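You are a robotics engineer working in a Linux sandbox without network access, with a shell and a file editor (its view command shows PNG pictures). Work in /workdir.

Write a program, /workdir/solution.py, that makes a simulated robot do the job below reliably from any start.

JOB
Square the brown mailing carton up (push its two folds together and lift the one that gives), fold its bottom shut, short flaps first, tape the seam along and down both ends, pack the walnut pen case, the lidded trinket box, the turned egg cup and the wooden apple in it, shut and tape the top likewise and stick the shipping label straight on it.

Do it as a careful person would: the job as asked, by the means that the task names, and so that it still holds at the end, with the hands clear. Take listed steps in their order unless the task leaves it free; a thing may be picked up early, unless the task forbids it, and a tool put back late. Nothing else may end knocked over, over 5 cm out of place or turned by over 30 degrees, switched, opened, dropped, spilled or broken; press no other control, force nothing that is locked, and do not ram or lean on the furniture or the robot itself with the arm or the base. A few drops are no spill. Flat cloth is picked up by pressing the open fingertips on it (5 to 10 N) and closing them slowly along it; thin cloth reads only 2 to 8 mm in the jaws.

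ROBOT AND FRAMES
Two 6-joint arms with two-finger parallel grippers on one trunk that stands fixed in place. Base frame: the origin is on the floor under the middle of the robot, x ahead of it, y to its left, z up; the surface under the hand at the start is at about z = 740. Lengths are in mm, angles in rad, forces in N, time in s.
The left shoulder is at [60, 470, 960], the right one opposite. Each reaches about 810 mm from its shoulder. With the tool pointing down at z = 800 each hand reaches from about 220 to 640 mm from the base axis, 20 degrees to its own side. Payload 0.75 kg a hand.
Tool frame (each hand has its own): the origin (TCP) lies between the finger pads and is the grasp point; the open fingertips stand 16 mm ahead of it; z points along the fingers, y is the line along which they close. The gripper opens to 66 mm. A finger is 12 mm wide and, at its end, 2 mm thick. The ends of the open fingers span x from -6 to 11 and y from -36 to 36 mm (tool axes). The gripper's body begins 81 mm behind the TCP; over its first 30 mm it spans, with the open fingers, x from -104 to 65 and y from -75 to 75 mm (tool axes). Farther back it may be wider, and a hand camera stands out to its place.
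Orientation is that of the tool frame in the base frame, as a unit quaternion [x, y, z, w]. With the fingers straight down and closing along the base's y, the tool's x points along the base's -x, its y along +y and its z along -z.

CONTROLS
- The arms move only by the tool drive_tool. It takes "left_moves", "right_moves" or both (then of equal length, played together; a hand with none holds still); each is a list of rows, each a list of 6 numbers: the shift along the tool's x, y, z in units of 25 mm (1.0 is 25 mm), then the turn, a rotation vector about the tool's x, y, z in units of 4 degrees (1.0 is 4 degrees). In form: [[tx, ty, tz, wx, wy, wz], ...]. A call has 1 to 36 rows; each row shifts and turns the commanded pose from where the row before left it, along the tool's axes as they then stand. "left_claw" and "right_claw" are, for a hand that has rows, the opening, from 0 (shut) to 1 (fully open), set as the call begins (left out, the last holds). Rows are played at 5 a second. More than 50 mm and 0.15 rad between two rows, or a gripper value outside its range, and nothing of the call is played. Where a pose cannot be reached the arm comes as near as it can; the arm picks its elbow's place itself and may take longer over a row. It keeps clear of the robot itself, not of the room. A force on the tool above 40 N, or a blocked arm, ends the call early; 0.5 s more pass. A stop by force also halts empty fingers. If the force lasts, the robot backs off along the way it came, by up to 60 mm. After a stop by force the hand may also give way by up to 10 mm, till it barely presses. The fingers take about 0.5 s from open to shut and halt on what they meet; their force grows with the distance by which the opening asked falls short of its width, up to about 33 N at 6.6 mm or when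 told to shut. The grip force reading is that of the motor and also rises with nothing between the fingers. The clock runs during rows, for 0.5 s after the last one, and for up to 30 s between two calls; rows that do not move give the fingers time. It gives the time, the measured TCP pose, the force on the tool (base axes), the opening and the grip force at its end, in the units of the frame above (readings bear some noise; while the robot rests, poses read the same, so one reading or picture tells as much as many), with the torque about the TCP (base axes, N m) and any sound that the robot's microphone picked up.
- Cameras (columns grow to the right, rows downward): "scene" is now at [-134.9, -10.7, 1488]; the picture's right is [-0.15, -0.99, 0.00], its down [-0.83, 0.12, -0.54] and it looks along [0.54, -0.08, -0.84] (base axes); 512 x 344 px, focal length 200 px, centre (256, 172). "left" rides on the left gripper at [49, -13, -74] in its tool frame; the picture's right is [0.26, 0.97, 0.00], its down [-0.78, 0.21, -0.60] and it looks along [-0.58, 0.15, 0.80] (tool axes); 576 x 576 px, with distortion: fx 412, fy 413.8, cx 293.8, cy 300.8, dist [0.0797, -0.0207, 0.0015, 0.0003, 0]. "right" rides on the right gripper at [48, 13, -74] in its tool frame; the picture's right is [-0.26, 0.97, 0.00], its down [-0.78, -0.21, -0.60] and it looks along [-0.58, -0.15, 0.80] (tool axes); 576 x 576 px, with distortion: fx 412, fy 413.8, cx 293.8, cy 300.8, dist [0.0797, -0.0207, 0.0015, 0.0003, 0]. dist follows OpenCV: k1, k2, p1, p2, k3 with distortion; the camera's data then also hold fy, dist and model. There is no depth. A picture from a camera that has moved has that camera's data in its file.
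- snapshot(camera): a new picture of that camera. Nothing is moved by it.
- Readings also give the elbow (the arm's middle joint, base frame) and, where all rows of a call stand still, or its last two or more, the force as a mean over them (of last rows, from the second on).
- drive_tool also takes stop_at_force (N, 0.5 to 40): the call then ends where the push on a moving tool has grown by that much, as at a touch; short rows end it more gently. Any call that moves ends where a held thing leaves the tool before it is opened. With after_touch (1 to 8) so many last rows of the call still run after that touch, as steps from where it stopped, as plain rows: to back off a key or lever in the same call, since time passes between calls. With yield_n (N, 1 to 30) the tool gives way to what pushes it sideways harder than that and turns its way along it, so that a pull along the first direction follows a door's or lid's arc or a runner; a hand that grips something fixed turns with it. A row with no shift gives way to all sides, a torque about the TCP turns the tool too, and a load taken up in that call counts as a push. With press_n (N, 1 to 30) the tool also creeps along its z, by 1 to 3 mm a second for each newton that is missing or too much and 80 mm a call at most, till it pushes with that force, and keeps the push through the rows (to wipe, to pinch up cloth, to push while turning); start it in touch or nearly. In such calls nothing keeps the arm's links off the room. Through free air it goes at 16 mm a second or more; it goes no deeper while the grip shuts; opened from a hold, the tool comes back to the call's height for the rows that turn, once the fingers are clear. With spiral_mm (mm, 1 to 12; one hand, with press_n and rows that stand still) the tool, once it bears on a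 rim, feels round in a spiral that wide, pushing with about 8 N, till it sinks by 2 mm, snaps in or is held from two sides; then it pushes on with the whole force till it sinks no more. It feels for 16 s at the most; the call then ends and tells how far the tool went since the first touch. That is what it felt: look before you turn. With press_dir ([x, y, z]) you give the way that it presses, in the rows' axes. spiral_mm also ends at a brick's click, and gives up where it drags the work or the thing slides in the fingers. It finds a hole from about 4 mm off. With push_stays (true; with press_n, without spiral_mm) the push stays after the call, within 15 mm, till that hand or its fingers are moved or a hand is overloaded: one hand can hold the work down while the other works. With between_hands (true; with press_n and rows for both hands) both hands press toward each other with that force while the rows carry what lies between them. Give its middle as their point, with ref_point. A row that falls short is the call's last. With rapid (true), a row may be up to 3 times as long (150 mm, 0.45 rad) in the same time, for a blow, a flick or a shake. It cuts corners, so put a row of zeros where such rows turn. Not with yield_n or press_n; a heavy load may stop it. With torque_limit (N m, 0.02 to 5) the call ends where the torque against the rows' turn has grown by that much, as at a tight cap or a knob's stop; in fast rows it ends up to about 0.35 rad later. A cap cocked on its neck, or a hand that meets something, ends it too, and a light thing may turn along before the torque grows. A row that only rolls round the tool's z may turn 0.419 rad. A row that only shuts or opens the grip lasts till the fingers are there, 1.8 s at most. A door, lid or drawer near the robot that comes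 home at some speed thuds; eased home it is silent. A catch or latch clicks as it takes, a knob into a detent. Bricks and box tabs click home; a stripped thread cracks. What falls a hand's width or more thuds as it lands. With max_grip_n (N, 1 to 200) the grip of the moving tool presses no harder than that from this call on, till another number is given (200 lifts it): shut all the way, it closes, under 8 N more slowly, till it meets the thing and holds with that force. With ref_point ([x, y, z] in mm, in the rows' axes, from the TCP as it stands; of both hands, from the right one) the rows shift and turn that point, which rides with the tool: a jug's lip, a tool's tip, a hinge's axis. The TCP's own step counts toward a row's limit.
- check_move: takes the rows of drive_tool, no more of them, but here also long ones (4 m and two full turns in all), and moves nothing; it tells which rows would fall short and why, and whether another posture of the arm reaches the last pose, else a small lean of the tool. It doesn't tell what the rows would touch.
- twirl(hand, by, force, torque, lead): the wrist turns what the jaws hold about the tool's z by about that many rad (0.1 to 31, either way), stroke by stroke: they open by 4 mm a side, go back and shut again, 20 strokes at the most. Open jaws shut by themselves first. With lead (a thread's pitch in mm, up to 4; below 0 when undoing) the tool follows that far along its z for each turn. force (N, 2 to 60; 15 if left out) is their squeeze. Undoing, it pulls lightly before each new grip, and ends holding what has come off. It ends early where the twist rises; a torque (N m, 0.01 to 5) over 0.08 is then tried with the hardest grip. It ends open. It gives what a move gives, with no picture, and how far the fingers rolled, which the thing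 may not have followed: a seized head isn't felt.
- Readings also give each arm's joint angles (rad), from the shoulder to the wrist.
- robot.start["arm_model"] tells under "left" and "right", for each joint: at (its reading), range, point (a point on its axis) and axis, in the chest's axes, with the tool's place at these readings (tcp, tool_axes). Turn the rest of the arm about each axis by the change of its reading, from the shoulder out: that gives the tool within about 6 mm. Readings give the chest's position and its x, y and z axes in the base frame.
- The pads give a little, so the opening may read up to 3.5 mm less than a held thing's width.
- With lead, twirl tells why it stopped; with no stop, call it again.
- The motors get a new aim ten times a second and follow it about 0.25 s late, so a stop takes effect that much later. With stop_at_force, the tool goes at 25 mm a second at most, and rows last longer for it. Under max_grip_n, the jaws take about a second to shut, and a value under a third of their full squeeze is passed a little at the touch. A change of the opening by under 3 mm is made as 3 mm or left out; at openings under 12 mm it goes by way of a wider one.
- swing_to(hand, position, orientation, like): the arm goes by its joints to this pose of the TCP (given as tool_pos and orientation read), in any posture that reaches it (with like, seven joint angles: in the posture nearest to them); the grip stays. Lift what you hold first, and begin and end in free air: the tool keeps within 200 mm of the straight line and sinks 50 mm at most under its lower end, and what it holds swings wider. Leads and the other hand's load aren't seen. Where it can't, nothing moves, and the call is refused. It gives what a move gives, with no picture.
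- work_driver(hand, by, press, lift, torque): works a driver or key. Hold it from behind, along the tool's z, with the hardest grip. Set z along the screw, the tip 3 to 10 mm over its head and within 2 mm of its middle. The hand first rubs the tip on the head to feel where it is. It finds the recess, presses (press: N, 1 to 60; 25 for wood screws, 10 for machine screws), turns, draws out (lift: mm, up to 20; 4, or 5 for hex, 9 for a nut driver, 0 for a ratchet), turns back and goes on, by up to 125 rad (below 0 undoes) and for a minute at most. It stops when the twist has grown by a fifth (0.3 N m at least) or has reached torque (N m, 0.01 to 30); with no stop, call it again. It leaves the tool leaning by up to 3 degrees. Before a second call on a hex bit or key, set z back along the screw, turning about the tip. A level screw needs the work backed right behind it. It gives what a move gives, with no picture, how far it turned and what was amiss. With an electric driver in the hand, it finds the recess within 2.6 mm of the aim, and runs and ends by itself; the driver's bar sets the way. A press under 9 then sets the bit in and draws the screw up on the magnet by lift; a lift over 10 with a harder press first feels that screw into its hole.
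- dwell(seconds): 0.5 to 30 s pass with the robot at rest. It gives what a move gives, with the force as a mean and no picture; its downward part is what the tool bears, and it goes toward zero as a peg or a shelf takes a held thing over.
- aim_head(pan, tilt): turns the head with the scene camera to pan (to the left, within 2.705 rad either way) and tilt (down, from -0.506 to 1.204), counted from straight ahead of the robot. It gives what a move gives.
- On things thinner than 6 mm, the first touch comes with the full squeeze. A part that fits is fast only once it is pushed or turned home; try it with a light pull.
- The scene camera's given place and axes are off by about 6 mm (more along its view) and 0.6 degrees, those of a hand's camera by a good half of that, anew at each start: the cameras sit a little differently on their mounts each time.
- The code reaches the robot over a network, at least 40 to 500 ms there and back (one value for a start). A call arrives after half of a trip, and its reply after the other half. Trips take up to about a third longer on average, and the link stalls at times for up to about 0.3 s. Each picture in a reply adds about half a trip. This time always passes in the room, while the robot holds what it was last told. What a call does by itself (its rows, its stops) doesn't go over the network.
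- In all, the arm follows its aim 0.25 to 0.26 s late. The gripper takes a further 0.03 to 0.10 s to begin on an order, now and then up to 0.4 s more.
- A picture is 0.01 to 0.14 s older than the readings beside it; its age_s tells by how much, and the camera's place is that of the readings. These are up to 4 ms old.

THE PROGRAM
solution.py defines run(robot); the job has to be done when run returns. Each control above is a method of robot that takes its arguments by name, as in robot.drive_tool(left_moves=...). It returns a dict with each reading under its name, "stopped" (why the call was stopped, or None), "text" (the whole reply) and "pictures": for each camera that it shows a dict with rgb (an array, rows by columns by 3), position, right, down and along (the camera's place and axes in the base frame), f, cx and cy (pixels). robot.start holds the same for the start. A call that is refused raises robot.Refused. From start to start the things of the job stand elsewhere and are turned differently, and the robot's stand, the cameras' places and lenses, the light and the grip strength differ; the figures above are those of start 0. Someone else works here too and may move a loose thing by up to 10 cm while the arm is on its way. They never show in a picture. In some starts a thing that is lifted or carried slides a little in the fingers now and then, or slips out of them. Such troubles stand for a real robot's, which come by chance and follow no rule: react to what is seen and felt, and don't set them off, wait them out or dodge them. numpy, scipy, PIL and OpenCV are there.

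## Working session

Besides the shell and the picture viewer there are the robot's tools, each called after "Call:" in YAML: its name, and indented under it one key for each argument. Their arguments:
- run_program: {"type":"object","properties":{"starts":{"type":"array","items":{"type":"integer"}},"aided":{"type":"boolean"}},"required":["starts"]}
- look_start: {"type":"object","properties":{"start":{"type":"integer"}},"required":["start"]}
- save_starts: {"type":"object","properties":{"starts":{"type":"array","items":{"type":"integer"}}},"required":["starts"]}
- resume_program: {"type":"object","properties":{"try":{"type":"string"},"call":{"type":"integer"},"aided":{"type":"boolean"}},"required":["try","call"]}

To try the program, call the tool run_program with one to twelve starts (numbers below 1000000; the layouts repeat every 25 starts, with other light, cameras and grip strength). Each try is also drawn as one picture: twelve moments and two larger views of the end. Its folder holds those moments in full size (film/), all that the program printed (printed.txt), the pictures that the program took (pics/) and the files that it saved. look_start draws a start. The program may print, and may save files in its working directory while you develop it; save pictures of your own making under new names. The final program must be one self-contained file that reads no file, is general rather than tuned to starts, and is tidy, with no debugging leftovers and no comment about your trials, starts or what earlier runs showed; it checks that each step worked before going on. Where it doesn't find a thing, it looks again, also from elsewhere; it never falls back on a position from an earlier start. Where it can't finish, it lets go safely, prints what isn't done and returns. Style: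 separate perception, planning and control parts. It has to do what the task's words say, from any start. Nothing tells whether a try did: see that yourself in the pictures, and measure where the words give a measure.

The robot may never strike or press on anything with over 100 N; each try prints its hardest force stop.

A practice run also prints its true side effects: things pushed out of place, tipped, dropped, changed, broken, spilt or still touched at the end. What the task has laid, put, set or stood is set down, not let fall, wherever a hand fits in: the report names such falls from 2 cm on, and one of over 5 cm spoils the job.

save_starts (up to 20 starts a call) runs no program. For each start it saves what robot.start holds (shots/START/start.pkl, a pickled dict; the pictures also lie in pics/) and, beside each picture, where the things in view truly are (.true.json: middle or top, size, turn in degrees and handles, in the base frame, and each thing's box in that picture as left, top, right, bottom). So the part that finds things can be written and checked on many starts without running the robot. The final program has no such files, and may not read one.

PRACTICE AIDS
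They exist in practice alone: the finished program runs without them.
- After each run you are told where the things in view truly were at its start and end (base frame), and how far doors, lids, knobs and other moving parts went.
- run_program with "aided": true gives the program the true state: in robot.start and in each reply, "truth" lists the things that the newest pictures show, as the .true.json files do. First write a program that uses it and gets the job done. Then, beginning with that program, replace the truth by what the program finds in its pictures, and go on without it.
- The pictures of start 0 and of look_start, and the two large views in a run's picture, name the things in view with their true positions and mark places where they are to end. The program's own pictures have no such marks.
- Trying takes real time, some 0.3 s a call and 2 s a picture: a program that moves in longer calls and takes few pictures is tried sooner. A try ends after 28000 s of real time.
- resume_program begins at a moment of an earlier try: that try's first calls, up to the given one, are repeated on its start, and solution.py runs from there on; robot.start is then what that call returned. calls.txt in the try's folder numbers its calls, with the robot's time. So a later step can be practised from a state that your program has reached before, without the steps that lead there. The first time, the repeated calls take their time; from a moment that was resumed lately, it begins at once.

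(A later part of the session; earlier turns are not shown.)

```bash
cd /workdir && cat src/46_planner.py
```

```text
# ======================================================================================
# Planning: the hands' ways for each part of the job
# ======================================================================================


class Planner:
    """Chooses ways for the two arms among the given blocks. Raises Failed where there is none."""

    def __init__(self, left, right, blocks):
        self.left, self.right, self.blocks = left, right, list(blocks)

    def way(self, what, arms, options, gap, parts=(), carried=(), enough=25.0):
        """The best of options (cost, poses, detail) for one of the arms, clear of parts too."""
        room, options = Room(self.blocks + list(parts)), list(options)
        ways = [best_way(arm, options, gap, room, carried, enough) for arm in arms]
        if not any(ways):
            raise Failed(f"there is no room or reach to {what}")
        return max(filter(None, ways), key=lambda way: min(way.room, enough) - way.cost)

    def viewing(self, arms, target, distance, directions, parts):
        """A pose, if there is one, from which a hand's camera sees target, in one of the directions from it."""
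        ways = []
        for arm in arms:
            options = [(k, [looking(arm, target + distance * unit(direction), target, up, 22 * DEG)], None)
                       for k, direction in enumerate(directions) for up in (Z, X, -X, Y, -Y)
                       if abs(unit(direction) @ up) < 0.95]
            ways.append(best_way(arm, options, FULL_GAP, Room(self.blocks + parts), enough=40))
        return max(filter(None, ways), key=lambda way: min(way.room, 40) - way.cost, default=None)

    # ---- the carton

    def sliding(self, start, goal, lean=FLAT_LEAN):
        """The open fingertips that press the carton flat and take it from start to goal: on its middle, or to
        turn it, on its end."""
        x, across = (75 + SHORT * np.cos(lean), X) if start.apart(goal)[1] > DEG else (SHORT / 2, Y)
        spots = [tip_at(np.array([x, 0, 11]), axes(-Z, sign * across)) for sign in SIGNS]
        options = [(0, [(start @ spot).backed(55 + SHORT * np.sin(lean)), start @ spot, goal @ spot], None) for spot in spots]
        return self.way("slide the carton", [self.right, self.left], options, FULL_GAP)

    def squaring(self, place, lean=2):
        """The ways of the hand that stops the left fold and of the one that lifts the right, from lean
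        on. They cost the more, the longer the lever is on which the soft first joint has to push."""
        stop = [stop_pose(place, lean, 18, 70), stop_pose(place, lean), stop_pose(place, 90), stop_pose(place, 90).backed(170)]
        first = fold_pose(place, lean).shifted(8 * place.R[:, 0])
        lift = ([first.shifted(70 * Z), first] + [fold_pose(place, each) for each in (25, 50, 78) if each > lean]
                + [fold_pose(place, 78, 5), fold_pose(place, 90, 35)] + [overfold_pose(place, each) for each in (90, 115, 145)])
        ways = []
        for what, arm, poses, gap in (("stop the left fold", self.left, stop, 0),
                                      ("lift the right fold", self.right, lift, FULL_GAP)):
            lever = abs((poses[1].p - arm.shoulder) @ place.R[:, 1])
            ways.append(self.way(what, [arm], [(0.4 * max(lever - 375, 0), poses, None)], gap))
        return ways

    def standing_up(self, carton):
        """A pinch of the lying carton's upper wall that stands it at the place of work."""
        goal = at_work(carton)
        path, options = carry_path(carton, goal, [45, 45, 45, 42, 38, 32, 26, 20, 16]), []
        for sign in SIGNS:
            grip = carton.placed(Pose()).hinge(2) @ Pose([0, 0, -3], axes(-Z, sign * X))
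            poses = (drawn_back(carton.pose @ grip, ((105, 36), (50, 27), (25, 16)), -carton.pose.R[:, 0])
                     + [pose @ grip for pose in path]
                     + drawn_back(goal.pose @ grip, ((50, 10), (105, 25)), goal.pose.R[:, 0]))
            options.append((0, poses, goal))
        return self.way("stand the carton up", [self.right], options, 56)

    def tipping(self, carton):
        """The two hands' ways that clasp the carton's ends and lay it on its side. Their detail is
        the outward direction of the wall at each pose."""
        path, ways = carry_path(carton, carton.placed(TIPPED).resting(), [22] * 9), []
        for arm, end in ((self.left, -1), (self.right, 1)):
            options = []
            for roll, first, last in itertools.product(range(0, 360, 30), *[(0, -14, 14)] * 2):
                tilts = np.interp(np.arange(len(path)), [1, len(path) - 2], [first, last]) * DEG
                toward = rx(roll * DEG) @ Y
                poses = [pose @ tip_at(np.array([end * END, -24, 26]),
                                       axes(np.sin(tilt) * toward - end * np.cos(tilt) * X, toward),
                                       x=3.8 + 4.6 * np.clip(tilt / 0.1, -1, 1))
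                         for pose, tilt in zip(path, tilts)]
                options.append((0.1 * abs(first - last), [poses[0].backed(25)] + poses + [poses[-1].backed(25)],
                                [end * pose.R[:, 0] for pose in path]))
            ways.append(self.way("tip the carton over", [arm], options, 36))
        return ways

    def spreading(self, carton):
        """The ways that push both long flaps out from inside, opposite each other, as far as there is room."""
        room, pairs = Room(self.blocks), []
        last = {k: next((angle + 4 for angle in range(-104, -121, -4) if room.clearance(
            dots(carton.flap(k, 0, angle * DEG)([[x, 0, FLAP] for x in range(-102, 103, 12)]))) < 5), -120) for k in (0, 2)}
        for along in (55, 65, 45, 35):
            ways = []
            for arm, k, sign in ((self.left, 2, 1), (self.right, 0, -1)):
                poses = [flap_spread(carton, k, angle, sign * along)
                         for angle in np.linspace(carton.flaps[0, k] / DEG + 14, last[k], 10)]
                ways.append(best_way(arm, [(0.4 * abs(along - 55), [poses[0].shifted(45 * Z)] + poses, None)], 0,
                                     Room(self.blocks + carton.blocks(without=[k]))))
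            pairs += [ways] * all(ways)
        if not pairs:
            raise Failed("there is no room or reach to spread the flaps")
        return max(pairs, key=lambda ways: min(min(way.room, 20) - way.cost for way in ways))

    def raising(self, carton):
        """The pinches that bend the long flaps so far that they then stand upright."""
        ways = []
        for arm, k in ((self.left, 2), (self.right, 0)):
            options, now = [], carton.flaps[0, k] / DEG
            for sign, side in itertools.product(SIGNS, (30, 15, 45)):
                poses = [flap_pinch(carton, k, angle, (50, FLAP - 24), side, sign)
                         for angle in [*np.linspace(now, UPRIGHT + (UPRIGHT - now) / 3, 9), UPRIGHT]]
                options.append((0.3 * abs(side - 30), [poses[0].backed(50)] + poses, None))
            ways.append(self.way("raise the flaps", [arm], options, 26, carton.blocks(without=[k])))
        return ways

    def folding_short(self, carton):
        """The strokes that fold both short flaps: the left with shut fingers, the right with one
        of its open ones, so that it ends as a wedge between the flaps. They are offset so as to
        push the tube square."""
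        angles, parts = (-25, -10, 10, 30, 50, 70, 92), carton.blocks(without=[1, 3])
        shut, spread, offset = [], [], np.clip(1.2 * (90 - carton.lean / DEG), -6, 6)
        for sign, most in itertools.product(SIGNS, (80, 70, 60)):
            stages = zip(angles, (51, 51, 51, 51, 48, 45, 42), np.minimum((80, 80, 75, 58, 46, 42, 42), most))
            shut.append((0.5 * (80 - most), flap_stroke(carton, 3, offset + 22, stages, sign * X), None))
            stages = zip(angles, (51, 51, 51, 51, 56, 61, 63), np.minimum((80, 80, 72, 55, 36, 16, 0), most))
            spread.append((0.5 * (80 - most), flap_stroke(carton, 1, offset - 22, stages, sign * X, sign * 34), None))
        parts = [part for part in parts if part.size[0] > SHORT + 10]
        return (self.way("fold the near short flap", [self.left], shut, 0, parts),
                self.way("fold the far short flap", [self.right], spread, FULL_GAP, parts))

    def pinching_long(self, carton):
        """The left hand's pinch on the end of its long flap, which folds that over the short ones."""
        options = []
        for side, sign in itertools.product((90, 80, 70, 60, 40, 30), SIGNS):
            spot = ry(side * DEG) @ [0, 0, -26] + [LONG / 2 - 2.5, 0, FLAP - 14 * (side / 90) ** 2]
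            poses = [flap_pinch(carton, 2, angle, spot[::2], side, sign)
                     for angle in [*np.linspace(carton.flaps[0, 2] / DEG, 62, 9), 40]]
            options.append((0.15 * abs(90 - side), [poses[0].backed(45)] + poses + [poses[-1].backed(45)], None))
        return self.way("pinch the long flap", [self.left], options, 24)

    def pushing_long(self, carton, along, gap):
        """The right hand's stroke that folds the other long flap, at that place along it."""
        angles, options = np.linspace(min(carton.flaps[0, 0] / DEG, 30) - 16, 92, 9), []
        for most, sign in itertools.product((36, 28, 20), SIGNS):
            stages = zip(angles, np.linspace(56, 52, 9), np.clip(85 - angles, 6, most))
            options.append((0.8 * (36 - most), flap_stroke(carton, 0, along, stages, sign * Y), None))
        return self.way("fold the long flap", [self.right], options, gap)

    def holding_shut(self, carton):
        """The left hand's stroke that presses its long flap down with one finger, and ends with the other
        finger across the seam."""
        options = [(0.3 * (45 - most), [
            tips_on_flap(carton, 2, angle, (72, 53), carton.pose.R @ rx(-min(90 - angle, most) * DEG) @ ry(-15 * DEG) @ axes(-Z, -X), y=18)
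            for angle in range(0, 91, 15)], None) for most in (45, 35, 25)]
        return self.way("hold the flaps down", [self.left], options, 34)

    def holding_aside(self, carton):
        """The left hand's way down on its long flap, out of the gun's path."""
        pose = tip_at(carton.pose([-60, 58, LID]), carton.pose.R @ rx(-35 * DEG) @ axes(-Z, -Y), x=-0.8)
        return self.way("hold the carton", [self.left], [(0, [pose.shifted(25 * Z), pose], None)], 40)

    # ---- tape and label

    def taking_gun(self, pose, grip=GUN_GRIP):
        """The way that lifts the gun. Its detail is the gun's pose once the fingers have shut, which turns
        it a little where the wrist can't roll to suit it. A gun that droops is righted by the table."""
        options, low = [], tip_at(grip(FINGERTIP * Z), GUN_GRIP.R, 0) if grip.R[0, 2] > 0.12 else grip
        for swerve, pull, twist in itertools.product((0, 30, 60, 90), (0, 30, 60), (0, 4, -4, 8, -8, 12, -12)):
            held = pose.turned(Z * twist * DEG, pose(grip.p))
            lift = zip(gun_lift(held, pull, swerve), (0, 0, 0.4, 1, 1))
            poses = [(held @ low).backed(110)] + [each @ low.toward(grip, share) for each, share in lift]
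            options.append((0.1 * (pull + swerve) + abs(twist), poses, held))
        return self.way("take the tape gun", [self.right], options, 50, enough=15)

    def taping(self, carton, grip=GUN_GRIP):
        """The gun's way over the carton. Its detail is the handle's rise on the far wall and on the near
        one, and the grip to reckon with: a twist of the gun may be left as it is, wholly or in part.
        The more squarely the handle points at a wall, the harder the fingers can press the roller on."""
        out, options = END + ROLLER_RADIUS, []
        for far, near, share in itertools.product((160, 148, 138), (12, 18, 24, 29, 33, 37), (0, 0.3, 0.6)):
            R = grip.toward(GUN_GRIP, share).R
            reckoned = Pose(ROLLER - R @ grip.inverse()(ROLLER), R)
            stages = [(out + 15, 8, 110), (out, 2, far), (out, 25, far), (out, 50, 120), (90, 76, 92), (85, 64, 70), (85, 64, 50),
                      (-90, 64, 50), (-out, 43, near_wall_rise(near, 43)), (-out, 2, near), (-out, 2, 62), (-out - 50, 14, 62)]
            if roller_pose(carton, *stages[1])(ROLL)[2] > TABLE + ROLL_RADIUS:
                cost = 1.2 * (near - 12) + 0.5 * (160 - far) + 2 * reckoned.apart(grip)[1] / DEG + share
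                options.append((cost, [roller_pose(carton, *stage) @ reckoned for stage in stages], (far, near, reckoned)))
        return self.way("tape the seam", [self.right], sorted(options, key=lambda option: option[0]), GUN.width,
                        carried=GUN.blocks_at(grip.inverse()), enough=12)

    def peeling(self, pose, carton):
        """The way that takes the label off its feeder so that it can be stuck on. Its detail is the grip."""
        plans = []
        for arm, sign, side in itertools.product((self.left, self.right), SIGNS, range(-75, 76, 15)):
            grip = label_grip(side, sign)
            pinch = label_pinch(pose, grip)
            takes = [(0.2 * (70 - back) + 0.15 * abs(side), [pinch.backed(back), pinch, pinch.shifted(pose.R @ [-8, 0, 20]),
                                                             pinch.shifted(100 * Z).backed(back - 20)], grip) for back in (70, 40)]
            take = best_way(arm, takes, 30, Room(self.blocks + carton.blocks()), enough=15)
            for merit, lay, _ in self.stickings(arm, grip, carton)[:1] if take else ():
                plans.append((merit + take.merit - 2 * np.abs(take.start - lay.start).max(), take))
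        if not plans:
            raise Failed("there is no room or reach to move the label")
        return max(plans, key=lambda plan: plan[0])[1]

    def stickings(self, arm, grip, carton):
        """(merit, the way that brings the label down, that of the other hand, which presses its far
        end), best first. The ways' detail is the label's pose on the carton."""
        plans = []
        for heading, flap in itertools.product((0, np.pi), SIGNS):
            goal = carton.pose @ Pose([0, 33 * flap, LID], rz(heading))
            descent = label_descent(goal, grip)
            lay = best_way(arm, [(0, [descent[0].shifted(25 * Z)] + descent + [descent[-1].backed(90)], goal)],
                           8, Room(self.blocks))
            press = lay and best_way(self.left if arm is self.right else self.right,
                                     label_presses(goal, [38]), 30, Room(self.blocks))
            if press and ball_gap(lay.balls[-2], press.balls[1]) > 5:
                plans.append((lay.merit + press.merit + flap, lay, press))
        return sorted(plans, key=lambda plan: -plan[0])

    def smoothing(self, pose):
        """The way that presses the label, which lies at pose, down from end to end."""
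        return self.way("press the label down", [self.left, self.right], label_presses(pose, [38, 12, -14, -40]), 30)

    # ---- the items

    def takes(self, thing, pose, room, tilts):
        """(the tool's pose on the item, way) for the ways to take it, cheapest first. A way's detail
        is the item's pose."""
        for (cost, grip), arm in itertools.product(grips(thing, tilts), (self.right, self.left)):
            options = ((cost, [(each @ grip).backed(105), each @ grip, (each @ grip).shifted(45 * Z)], each)
                       for each in alike(pose, thing.symmetry) if arm.may_reach(pose.p))
            take = best_way(arm, options, min(thing.width + 18, FULL_GAP), room, enough=12)
            if take:
                yield grip, take

    def putting(self, arm, thing, grip, goals, parts, rise=20):
        """The way that sets an item, held by grip, at the best of goals (cost, pose), or None."""
        options = ((cost, [(each @ grip).shifted(35 * Z).backed(rise), (each @ grip).shifted(35 * Z),
                           each @ grip, (each @ grip).backed(rise + 45)], each)
                   for cost, goal in goals if arm.may_reach(goal.p) for each in alike(goal, thing.symmetry))
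        return best_way(arm, options, thing.width + 8, Room(self.blocks + parts), enough=12)

    def moving(self, thing, pose, goals, parts, tilts, rise=20):
        """The ways that take an item at pose and set it at the best of goals (cost, pose), or None."""
        best, top = None, -np.inf
        for grip, take in self.takes(thing, pose, Room(self.blocks + parts), tilts) if goals else ():
            if 24 - take.cost - goals[0][0] <= top:
                break
            put = self.putting(take.arm, thing, grip, goals, parts, rise)
            if put and put.start[4] * take.start[4] > 0:
                score = min(take.room, 12) + min(put.room, 12) - take.cost - put.cost
                if score > top:
                    best, top = (take, put), score
        return best

    def raking(self, thing, pose, parts):
        """A list with the way, if there is one, of shut fingers that hook behind one end of a long item
        and swing it nearer. Its detail holds the item's poses on the way."""

        def remote(pose):    # how far the wrist has to go to grip it
            return min(np.linalg.norm(pose(170 * end * X) - self.right.shoulder) for end in SIGNS)

        room, options = Room(self.blocks + parts), []
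        for each, end, angle in itertools.product(alike(pose, np.pi), SIGNS, (55, 40, 25)):
            track = [each.turned(-end * a * DEG * Z, each(-60 * end * X)) for a in np.linspace(0, angle, 5)]
            gain = remote(each) - remote(track[-1])
            if gain > angle and room.clearance(dots(np.concatenate([on(thing.skin) for on in track[1:]]))) > 4:
                for tilt, skew, sign in itertools.product((15, 25, 35, 45, 52), (0, 25, -25), SIGNS):
                    hook = edge_at(np.array([52 * end, 20, 26]), rz(skew * DEG) @ rx(tilt * DEG) @ axes(-Z, sign * Y), 16, -sign)
                    behind = hook.shifted(8 * Y)
                    poses = [(each @ behind).shifted(55 * Z), each @ behind, *[on @ hook for on in track[1:]],
                             (track[-1] @ behind).shifted(55 * Z)]
                    options.append((0.5 * tilt + 0.1 * abs(skew) - 0.1 * gain, poses, track))
        return list(filter(None, [best_way(self.right, options, 0, room, enough=15)]))

    def packs_from(self, name, pose, rakes=1):
        """Whether an item at pose can be packed once the carton stands open, or at least be moved by the right hand."""
        thing, carton = THINGS[name], open_carton().folded(1.2 * SPREAD)
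        parts = carton.blocks()
        return (any(take.arm is self.right and take.room > 8
                    for _, take in self.takes(thing, pose, Room(self.blocks + parts), ALL_GRIPS))
                or bool(self.moving(thing, pose, slot(carton, name), parts, UPRIGHT_GRIPS, 100))
                or any(way.room > 8 and self.packs_from(name, way.detail[-1], 0)
                       for way in (self.raking(thing, pose, parts) if thing.symmetry and rakes else ())))


# ======================================================================================
# Planning: the use of the table
# ======================================================================================


def later_ways(planner):
    """The ways and the carton's blocks for all that is done to it once it stands."""
    open_down, open_up = Carton(WORK).resting(), open_carton()
    tipped = open_down.folded(90).placed(TIPPED).resting()
    ways = [*planner.tipping(open_down.folded(90)), planner.standing_up(tipped.over()),
            *planner.spreading(open_up), *planner.raising(open_up.folded(SPREAD)),
            *planner.folding_short(open_up), planner.pinching_long(open_up), planner.taping(open_up)]
    under_flaps = block([-END - 15, -SHORT - 15, 0], [END + 15, SHORT + 15, HEIGHT]).placed(PACKING)
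    return ways, open_down.blocks() + tipped.blocks() + [under_flaps]


def early_ways(planner, places):
    """The same for sliding the flat carton through places, squaring it at the last and standing it up."""
    place = places[-1]
    slid = place @ Pose([-30, 0, 0])
    ways = [*planner.squaring(place), planner.standing_up(lying_carton(slid, SQUARE))]
    cartons = [lying_carton(each, lean * DEG) for each, lean in ((place, 45), (place, 90), (slid, 115), (slid, 145))]
    for start, goal in zip(places, places[1:]):
        ways.append(planner.sliding(start, goal))
        cartons += [lying_carton(start.toward(goal, share), FLAT_LEAN) for share in (0.35, 0.7, 1)]
    return ways, [part for carton in cartons for part in carton.blocks()]


def slidings(start):
    """(cost, places) for the ways to shift and turn the flat carton, cheapest first."""
    plans, askew = [], [wrap(yaw * DEG - start.yaw) for yaw in (-87, -80)]
    for by in {0.0} | {np.clip(by, -most * DEG, most * DEG) for by in askew for most in (10, 20, 40) if abs(by) > 6 * DEG}:
        turning = (6 + 0.1 * abs(by) / DEG) * bool(by)
        plans.append((turning, [start] + [swung(start, by)] * bool(by)))
        for x, y in itertools.product(range(366, 427, 12), range(-215, -105, 15)):
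            place = on_table(x, y, start.yaw + by)
            cost = turning + 6 + 0.03 * (start.apart(place)[0] + np.hypot(x - 400, y + 165))
            plans += [(cost, [start, *between, place]) for between in ([[swung(start, by)], [swung(place, -by)]] if by else [[]])]
    return sorted(plans, key=lambda plan: plan[0])


def swept_room(ways, blocks):
    """The room that ways and blocks take up as low down as things stand."""
    balls = np.concatenate([each for way in ways for each in way.balls])
    return Room(blocks, balls[balls[:, 2] - balls[:, 3] < TABLE + 90])


def distance_to(room, name, pose):
    return room.clearance(dots(pose(THINGS[name].skin)))


def intrudes(room, name, pose, margin=12.0):
    return distance_to(room, name, pose) < margin


def plan_workplace(left, right, fixtures, table, things, start):
    """Where the flat carton, now at start, is best squared up: the places that it is to be slid to,
    the room that is needed for the job then, and the things that stand in it."""
    bare = Planner(left, right, fixtures + blocks_of(things, ITEMS))
    stuck = ["label"] + [name for name in ITEMS
                         if not any(bare.takes(THINGS[name], things[name], Room(bare.blocks), ALL_GRIPS))]
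    best, least = None, np.inf
    for fixed, extra in ((stuck + ["tape gun"], 0), (stuck, 30)):
        planner = Planner(left, right, fixtures + blocks_of({name: things[name] for name in fixed}))
        later = None
        for cost, places in slidings(start):
            if extra + cost >= least:
                break
            try:
                ways, blocks = early_ways(planner, places)
                later = later or later_ways(planner)
            except Failed:
                continue
            gap = min(distance_to(Room(blocks), name, things[name]) for name in fixed)
            if gap > 0:
                room = swept_room(ways + later[0], blocks + later[1])
                loose = [name for name in things if name not in fixed and intrudes(room, name, things[name])]
                cost += (extra + 3 * len(loose) + 2 * max(0, 15 - min(way.room for way in ways[:2]))
                         + 3 * max(0, 7 - gap) + sum(way.cost for way in ways))
                rooms = [room, Room(planner.blocks + lying_carton(start, FLAT_LEAN).blocks())]
                if cost < least and ("tape gun" not in loose or free_spots("tape gun", things["tape gun"], table, rooms, 1)):
                    best, least = (places[1:], room, loose), cost
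    if best is None:
        raise Failed("there is no place to square the carton up")
    return best


def free_spots(name, pose, table, rooms, count):
    """(cost, pose) for the best places on the table, clear of rooms, where a thing that is now at
    pose could stand. Cheap are those that the right arm, which packs, reaches with ease."""
    thing, shoulder, spots = THINGS[name], Arm("right").shoulder, []
    for x, y in itertools.product(range(240, 660, 20), range(-800, 400, 15)):
        outward = np.array([x, y]) - shoulder[:2]
        cost = np.clip(0.08 * (np.linalg.norm(outward) - 520), 0, 12) + 0.006 * np.hypot(x - pose.p[0], y - pose.p[1])
        yaws = {"pen case": np.arctan2(*outward[::-1]) + np.array([0, 0.5, -0.5, SQUARE]),
                "tape gun": pose.yaw + np.array([0, 0.2, -0.2, -0.4] if outward[1] < 150 else [])}
        spots += [(cost + k, on_table(x, y, yaw)) for k, yaw in enumerate(yaws.get(name, [pose.yaw]))]
    rim = cv2.convexHull(np.float32(thing.skin[thing.skin[:, 2] < 1, :2]))[:, 0]
    free = ((cost, spot) for cost, spot in sorted(spots, key=lambda each: each[0])
            if all(cv2.pointPolygonTest(table, tuple(spot([*xy, 0])[:2]), True) > 8 for xy in 0.72 * rim)
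            and not any(intrudes(room, name, spot, 18) for room in rooms))
    return list(itertools.islice(free, count))
```

```bash
cd /workdir && cat src/44_poses.py src/66_taping.py
```

```text
# ======================================================================================
# Planning: where the tool stands against the things (angles in degrees)
# ======================================================================================

WORK = Pose([366, -75, TABLE], rz(-48 * DEG))                    # where both hands reach the carton's bottom
PACKING = Pose([388, -83, TABLE], WORK.R)                        # and its top
TIPPED = Pose([390, -130, TABLE], rz(-68 * DEG) @ rx(-SQUARE))   # where it lies while it is turned over
PARKED = {"left": np.array([0.11, -0.22, 1.5, 0.62, 1.78, -1.48]),       # out of the way, watching the carton
          "right": np.array([-0.4, -0.26, 1.53, 0.57, 2.0, -1.85])}
SIGNS = (1, -1)
SPREAD = np.array([-68, 0, -68, 0])                              # the flaps while the carton is packed
UPRIGHT = -9                                                     # the long ones before they are folded
UPRIGHT_GRIPS, ALL_GRIPS = (0, 8, 14, 20, 28), (0, 10, 20, 30, 40, 50)    # tilts of the tool

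# The places in the carton, from its floor's middle. The gripper only fits in near the middle,
# so the last two items stand on the pen case.
SLOTS = {"pen case": (0, -9, 0), "trinket box": (0, 43, 0), "egg cup": (36, -9, 26), "apple": (-34, -9, 26)}


def open_carton():
    """The carton as it stands to be packed."""
    return Carton(WORK).folded(90).over().placed(PACKING).resting()


def at_work(carton):
    """The carton as it should stand for the work on its upper end."""
    return carton.placed(PACKING if carton.flaps[1, 0] > 1 else WORK).resting()


def has_strayed(carton, distance, angle):
    return np.any(np.array(at_work(carton).pose.apart(carton.pose)) > [distance, angle * DEG])


def slot(carton, name):
    """An item's place in the carton, as a list of goals (cost, pose)."""
    return [(0, carton.pose @ Pose(np.add(SLOTS[name], FLOOR * Z)))]


def tip_at(point, R, x=3.8, y=0.0, z=FINGERTIP):
    """The tool pose with orientation R whose spot (x, y, z) lies at point."""
    return Pose(point - R @ [x, y, z], R)


def edge_at(point, R, depth, sign=-1):
    """As tip_at, for the fingers' edge that faces sign * x, depth behind the tips."""
    return tip_at(point, R, 3.8 + sign * (4.6 + 0.36 * depth), z=FINGERTIP - depth)


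def swung(place, by):
    """The flat carton's place once it has been turned by its right end."""
    return place.turned(by * Z, place(45 * X))


def stop_pose(place, lean, out=2, height=2):
    """The shut fingers on the table, as a stop for the left fold. They tilt away as the wall rises."""
    R = place.R @ ry(-np.interp(lean, [45, 76], [30, 44]) * DEG) @ axes(-Z, -Y)
    return tip_at(place([-LONG / 2 - 1 - out, -36, height]), R, y=-2)


def fold_pose(place, lean, tilt=None, rolled=0.0):
    """The open fingers' edges on the right fold, the tool tilted over the carton by tilt. Rolled (up
    to 1), only the near finger bears on it, and more steeply from above."""
    tilt = np.interp(lean, [10, 60, 78], [-10, -25, -30]) if tilt is None else tilt
    fold = [LONG / 2 + 1 + SHORT * np.cos(lean * DEG), 10 * rolled - 44, 4.3 + SHORT * np.sin(lean * DEG)]
    depth = np.interp(lean, [2, 60], [7, 12]) + 10 * rolled
    R = place.R @ ry(-tilt * DEG) @ axes(-Z, X) @ rz(48 * rolled * DEG)
    return tip_at(place(fold), R, -0.8 - 0.38 * depth, 34 + 10 * rolled, FINGERTIP - depth)


def overfold_pose(place, lean):
    """The same beyond square, so steeply that the carton folds rather than slides."""
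    return fold_pose(place, lean, np.interp(lean, [115, 142], [48, 40]), 1)


def tips_on_flap(carton, k, angle, spot, R, face=-1, y=0.0):
    """The fingertips on a flap's outer (face -1) or inner face, at spot (along, from the crease)."""
    flap = carton.flap(k, 0, angle * DEG)
    normal = face * flap.R[:, 1]
    room = CARD / 2 + 4.6 * abs(normal @ R[:, 0]) + (0 if y else 2 * abs(normal @ R[:, 1]))
    return tip_at(flap([spot[0], 0, spot[1]]) + room * normal, R, y=y)


def flap_stroke(carton, k, along, stages, toward, y=0.0):
    """Poses that fold a flap in by its outer face, from stages (angle, distance from the crease,
    lean of the tool). toward is the way of the tool's x in the crease's frame."""
    return [tips_on_flap(carton, k, angle, (along, distance),
                         carton.hinge(k).R @ rx(lean * DEG) @ axes(-Z, toward), y=y)
            for angle, distance, lean in stages]


def flap_spread(carton, k, angle, along):
    """The shut fingers that push a flap out: their edge on its free edge, later their tips on its face."""
    R = carton.hinge(k).R @ rx(np.interp(-angle, [0, 49, 75, 120], [20, 42, 42, 24]) * DEG) @ axes(-Z, Y)
    if angle < -62:
        return tips_on_flap(carton, k, angle, (along, 50), R, 1)
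    return edge_at(carton.flap(k, 0, angle * DEG)([along, CARD / 2, FLAP]), R, 21)


def flap_pinch(carton, k, angle, spot, side, sign):
    """The tips on both faces of a flap, coming from its free edge (side 0) or its +x end (90)."""
    z = ry(side * DEG) @ -Z
    return carton.flap(k, 0, angle * DEG) @ tip_at([spot[0], 0, spot[1]], axes(z, sign * np.cross(Y, z)))


def carry_path(carton, goal, lifts):
    """The carton's poses on its way to goal, its lowest corner lifts above the table meanwhile."""
    corners = carton.placed(Pose()).boxes().reshape(-1, 3)
    between = [carton.pose.toward(goal.pose, share) for share in np.linspace(0, 1, len(lifts))]
    return ([carton.pose] + [pose.shifted(Z * (TABLE + lift - pose(corners)[:, 2].min()))
                             for pose, lift in zip(between, lifts)] + [goal.pose])


def drawn_back(pose, stages, axis):
    """The pose drawn back and leant about its fingertips, for each of stages (distance, lean)."""
    return [pose.backed(back).turned(axis * lean * DEG, pose.backed(back)(FINGERTIP * Z)) for back, lean in stages]


GUN_GRIP = tip_at(np.array([-40, -17, 13]), axes(-Z, X))     # the tool in the gun's frame


def gun_lift(pose, pull, swerve):
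    """The lying gun's poses as it is lifted. So that it doesn't twist in the fingers, it is first
    rolled up on edge on its nose, which meanwhile slides nearer by pull and swerves to the right."""
    nose, stages = Pose([150, -62, 0]), ((0, 0, 0), (8, 6, 0), (13, 30, 0.5), (18, 58, 1))
    raised = [pose @ Pose(np.array([-pull, -swerve, 2]) * share) @ nose
              @ Pose(R=rz(-share * swerve / 190) @ ry(pitch * DEG) @ rx(roll * DEG)) @ nose.inverse()
              for pitch, roll, share in stages]
    return raised + [raised[-1].shifted(55 * Z)]


def roller_pose(carton, x, z, rise):
    """The gun's pose with its roller at (x, 0, z) of the carton, its handle rise above the carton's -x."""
    R = carton.pose.R @ ry(rise * DEG) @ axes(-Y, X)
    return Pose(carton.pose([x, 0, z]) - R @ ROLLER, R)


def near_wall_rise(lowest, z):
    """The handle's rise with the roller at z, such that the hand is no lower than at the tape's end."""
    return max(lowest - 0.37 * (z - 2), 12)


def label_grip(side, sign):
    """The tool in the label's frame: its tips on the end that hangs over the feeder, coming from that side."""
    return tip_at(np.array([-30 - abs(side) / 15, 0, 0]), rz(side * DEG) @ axes(X, sign * Y))


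def label_pinch(pose, grip):
    """That grip on the label on its feeder, with the tool tilted up from the table."""
    return pose @ grip.turned(28 * DEG * Y, grip([3.8, 0, FINGERTIP])).shifted(FEEDER_TOP * Z)


def label_descent(pose, grip):
    """The tool's poses that bring the label's far end down first, then the rest, to pose."""
    length = 50 - grip([3.8, 0, FINGERTIP])[0]
    return [pose @ tip_at(np.array([50 - length * np.cos(a), 0, 2 + length * np.sin(a)]), ry(25 * DEG) @ grip.R)
            for a in np.linspace(40, 3 + 2.5 * (length - 80), 5) * DEG]


def label_presses(pose, places):
    """Options (cost, poses, detail) for the fingertips to come down on the label at these places along it."""
    return [(0, [pose @ tip_at(np.array([x, 0, z]), ry(15 * DEG) @ axes(-Z, sign * X))
                 for x, z in [(places[0], 30), *itertools.product(places, [0])]], pose) for sign in SIGNS]


def alike(pose, symmetry):
    """The poses in which a thing stands just as in this one."""
    return [pose @ Pose(R=rz(a)) for a in np.arange(0, 2 * np.pi - 1e-6, symmetry or 15 * DEG)]


def grips(thing, tilts):
    """(cost, the tool's pose in the thing's frame) for the ways to hold an item, cheapest first."""
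    options = [(0.12 * tilt + 0.12 * abs(along) + (sign < 0) * 0.1,
                tip_at(np.array([along, 0, thing.hold]), ry(sign * tilt * DEG) @ axes(-Z, X),
                       z=FINGERTIP - thing.depth))
               for tilt in tilts for sign in SIGNS[:1 + (tilt > 0)]
               for along in ((0, 25, -25) if thing.symmetry else (0,))]
    return sorted(options, key=lambda option: option[0])


# ======================================================================================
# The job: tape and label
# ======================================================================================


class TapeRun:
    """One strip of tape, laid by the right hand with the gun while the left presses on the flaps.
    A stage of it is the roller's x and z in the carton's frame, and the rise of the gun's handle.
    The gun is heard to rip for every few centimetres that stick, and to snap where the tape parts."""

    OUT, TOP = END + ROLLER_RADIUS, LID + ROLLER_RADIUS

    def __init__(self, cell):
        self.cell, self.body, self.hand = cell, cell.body, cell.right
        cell.begin(cell.planner().taping(cell.carton))
        self.carton = cell.track()
        cell.has_slid(self.hand, 3)
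        grip = self.hand.held[1].inverse()
        if np.linalg.norm(grip(FINGERTIP * Z) - GUN_GRIP(FINGERTIP * Z)) > 10 or grip.apart(GUN_GRIP)[1] > 20 * DEG:
            raise Failed("the tape gun has slid in the fingers")
        self.way = cell.planner().taping(self.carton, grip)
        self.far_rise, self.near_rise, self.grip = self.way.detail
        self.ahead, self.across = -self.carton.pose.R[:, 0], self.carton.pose.R[:, 1]
        self.hand.point = self.hand.held[1](ROLLER)
        self.offset = np.zeros(3)    # what the roller's place reads more than it is felt to be
        self.snug = self.hand.gap

    @property
    def twist(self):
        """How far the gun has turned about the tool's z, its handle prying the fingers open."""
        hand, tool = self.hand, self.hand.pose
        torque = np.cross(tool.R @ hand.load[1], -hand.load[0] * Z) - np.cross(tool.R @ hand.point, hand.push)
        return np.sign(torque @ tool.R[:, 2]) * 5 * DEG * np.clip(hand.gap - self.snug, 0, 4)

    @property
    def give(self):
        """How far the roller has yielded by that."""
        return self.hand.pose.R @ np.cross(self.twist * Z, self.hand.point) @ self.carton.pose.R

    @property
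    def roller(self):
        return self.carton.pose.inverse()(self.hand.pose(self.hand.point)) + self.give - self.offset

    def feel(self, at):
        """Notes that the wall on which the roller is pressed puts it at that x."""
        self.offset[0] = np.clip(self.offset[0] + self.roller[0] - at, -16, 16)

    def roll(self, stages, press=None):
        """Goes through stages, pressing the roller on with press. Returns what was heard."""
        mark = len(self.body.sounds)
        way = np.zeros(3) if press is None else unit(press) @ self.carton.pose.R
        for x, z, rise in stages:
            self.snug = min(self.snug, self.hand.gap)
            x, _, z = np.array([x, 0, z]) + self.offset - self.give * (1 - np.abs(way))
            pose = roller_pose(self.carton, x, z, rise - max(self.twist / DEG, 0)) @ self.grip
            self.hand.lean_in(12, 12, press)
            self.body.move({self.hand: pose}, 60, rows=2)
        return self.body.sounds[mark:]

    def ease(self, stage):
        """Goes to a stage with no push but what it takes to stay over the seam."""
        push = self.hand.push @ self.across * self.across
        pose = roller_pose(self.carton, stage[0] + self.offset[0], *stage[1:]) @ self.grip
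        self.body.move({self.hand: pose}, 50, rows=2, pushes={self.hand: push})

    def up_far_wall(self):
        out, rise, left = self.OUT, self.far_rise, self.cell.left
        self.body.press({left: left.push * [1, 1, 0] - 16 * Z}, 2)
        for force in (6, 8, 10):
            self.roll([(out + 10, 8, rise - 15), (out + 6, 6, rise), (out + 4, 4, rise)])
            self.roll([(out, 4, rise)], 0.6 * force * self.ahead)
            self.feel(out)
            self.roll([(out, 4, rise)], force * self.ahead)
            self.feel(out)
            if "rip" in self.roll([(out, z, rise) for z in (8, 19, 30)], force * self.ahead):
                return
            self.ease((out + 12, 25, rise))
        raise Failed("the tape doesn't catch")

    def over_far_edge(self):
        """Lifts the roller over the ends of the long flaps, on which it would hook."""
        out, top, rise = self.OUT, self.TOP, min(self.far_rise - 5, 142)
        self.roll([(out, 38, rise), (out, 45, rise)], 5.5 * self.ahead)
        self.roll([(out, 46, 128)], 1.5 * self.ahead)
        self.feel(out)
        for x in (92, 82):
            self.ease((out + 3, top + 14, 112))
            self.roll([(out - 8, top + 14, 104), (x, top + 13, 96), (x, top + 9, 92)])
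            self.roll([(x, top, 90)], -4 * Z)
            self.roll([(x - 4, top, 90)], -8 * Z)
            if self.roller[0] < 100 and self.roller[2] > top - 8:
                return
        raise Failed("the roller doesn't get over the edge")

    def along_seam(self):
        body, left, force = self.body, self.cell.left, 7.5
        body.move({left: left.aim.shifted(30 * Z)}, 40, pushes={left: 0 * Z})
        aside = self.cell.planner().holding_aside(self.carton)
        self.cell.begin(aside)
        body.move({left: aside[1]}, 40)
        body.press({left: -18 * Z}, 4)
        self.roll([(85, self.TOP, 70), (82, self.TOP, 55), (68, self.TOP, 55)], -force * Z)
        for x in range(38, -91, -32):
            force += 1.5 * ("rip" not in self.roll([(x, self.TOP, 55)], -force * Z))
            if force > 11 or self.roller[0] > x + 20:
                raise Failed("the roller doesn't run along the seam")

    def at_near_wall(self, z, off=0):
        return -self.OUT - off, z, near_wall_rise(self.near_rise, z)

    def over_near_edge(self):
        """Rolls on till the roller is felt to drop, and brings it to the wall below the edge."""
        level = self.roller[2]
        for x in range(-100, -150, -7):
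            self.roll([(x, self.TOP - 1, 44)], -5.5 * Z)
            if x < -105 and self.roller[2] < level - 7:
                break
        self.offset[0] = min(x + self.offset[0] + self.OUT - 6, 0)
        self.ease(self.at_near_wall(45, 4))
        self.roll([self.at_near_wall(43, 3)])
        self.roll([self.at_near_wall(41)], -2.5 * self.ahead)

    def down_near_wall(self):
        """Rolls down, never back, as the pull of the tape keeps the gun from twisting."""
        z, force, heard = 41, 4.8, ""
        while z > 3:
            self.feel(-self.OUT)
            z = max(min(z - 6.5, self.roller[2] - 3), 3)
            heard += self.roll([self.at_near_wall(z)], -force * self.ahead)
            force = min(force + 1.4 * ("rip" not in heard and z < 30), 8)

    def cut(self):
        """Tilts the blade into the tape."""
        cut = any(self.roll([(-self.OUT, z, angle)], -force * self.ahead).endswith("snap")
                  for z, force in ((4, 3.5), (16, 5), (28, 6)) for angle in (41, 49, 56, 62, 68))
        self.body.move({self.hand: self.way[-1]}, 30, pushes={self.hand: 0 * Z})
        if not cut:
            raise Failed("the blade doesn't cut the tape")

    def lay(self):
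        """Lays the strip. False if it has parted on the way."""
        body, left = self.body, self.cell.left
        self.up_far_wall()
        body.sounds = ""
        self.over_far_edge()
        self.along_seam()
        self.over_near_edge()
        whole = "snap" not in body.sounds
        self.down_near_wall()
        self.cut()
        self.hand.point = np.zeros(3)
        body.move({self.hand: self.way[-1].shifted(60 * Z)}, 50)
        body.press({left: 0 * Z}, 2)
        body.move({left: left.retreat(90)})
        return whole


def check_tape(cell):
    """Looks at the seam from both ends. Glare may hide the tape on top from one of them."""
    cell.park()
    carton, seam, ends = cell.track(), [], []
    for end, hand in ((-1, cell.left), (1, cell.right)):
        outward, across = end * carton.pose.R[:, 0], carton.pose.R[:, 1]
        directions = [outward + up * Z + side * across for up in (1.0, 1.5) for side in (0, -0.4, 0.4)]
        view = cell.look_at([hand], carton.pose([end * (END - 15), 0, LID]), 280, directions) or cell.eyes.view()
        cell.park(hand)
        seam.append(taped_share(view, carton, [[x, 0, LID] for x in range(-95, 100, 10)]))
        ends.append(taped_share(view, carton, [[end * END, 0, z] for z in range(16, 44, 5)]))
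    if min(max(seam), *ends) < 0.7:
        raise Failed("the tape isn't on all of the seam")


def take_label(cell):
    """Peels the label off its feeder, and holds it over the carton."""
    body = cell.body
    cell.park()
    cell.track()
    cell.seek(["label"])
    hand, (way,) = cell.approach("label", lambda: [cell.planner(["label"]).peeling(cell.things["label"], cell.carton)])
    body.settle(hand)
    body.arrive(hand, way[1], 40)
    body.claw(0, hand)
    body.move({hand: way[2]}, 20)
    body.move({hand: way[3]}, 40)
    hand.held, pose = ("peeled label", way.detail.inverse()), cell.things["label"]
    cell.begin(cell.planner().stickings(hand.arm, way.detail, cell.carton)[0][1])
    left_behind = find_on_table(cell.eyes.view(), THINGS["label"].looks, 2 * np.pi, pose)
    if left_behind and left_behind.apart(pose)[0] < 12:
        hand.held = None
        raise Failed("the fingers missed the label")


def stick_label(cell):
    """Lays the label along the seam, and lets go of it once the other hand presses on its far end."""
    body, hand = cell.body, cell.left if cell.left.held else cell.right
    if not hand.held:
        return
    plans = cell.planner().stickings(hand.arm, hand.held[1].inverse(), cell.track())
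    if not plans:
        raise Failed("there is no room or reach to lay the label")
    _, lay, press = plans[0]
    cell.begin(lay)
    body.settle(hand)
    body.move({hand: lay[1:-1]}, 20)
    cell.label, hand.held = lay.detail, None
    body.settle(hand)
    presser = cell.begin(press)
    dab(body, presser, press[1])
    body.claw(lay.gap, hand)
    body.move({hand: hand.aim.shifted(lay.detail.R @ [-25, 0, 2])}, 15)
    body.move({hand: hand.retreat(70)})
    body.move({presser: press[0]}, 30, pushes={presser: 0 * Z})


def dab(body, hand, pose):
    """Presses the fingertips down at pose."""
    body.move({hand: pose.shifted(24 * Z)}, 60)
    body.move({hand: pose.shifted(2 * Z)}, 30)
    body.bear_down(hand, 6)


def smooth_label(cell):
    """Looks where the label lies, presses all of it down, and checks that it is straight."""
    body = cell.body
    for look in (True, False):
        cell.park()
        view = cell.look_at(cell.free_hands(), cell.label.p, 260, [Z, Z - 0.4 * X, Z - X]) or cell.eyes.view()
        seen = find_on_table(view, {"white": [LABEL.corners + (cell.label.p[2] - TABLE) * Z]}, np.pi,
                             on_table(*cell.label.p[:2], cell.label.yaw))
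        if not seen:
            raise Failed("the label isn't on the carton")
        cell.label = Pose([*seen.p[:2], cell.label.p[2]], seen.R)
        if look:
            way = cell.planner().smoothing(cell.label)
            hand = cell.alone(way)
            for pose in way[1:]:
                dab(body, hand, pose)
                body.move({hand: pose.shifted(24 * Z)}, 30, pushes={hand: 0 * Z})
            body.move({hand: hand.retreat(80)})
    cell.park()
    if abs(wrap(cell.label.yaw - cell.carton.pose.yaw, np.pi)) > 8 * DEG:
        raise Failed("the label is askew")
```

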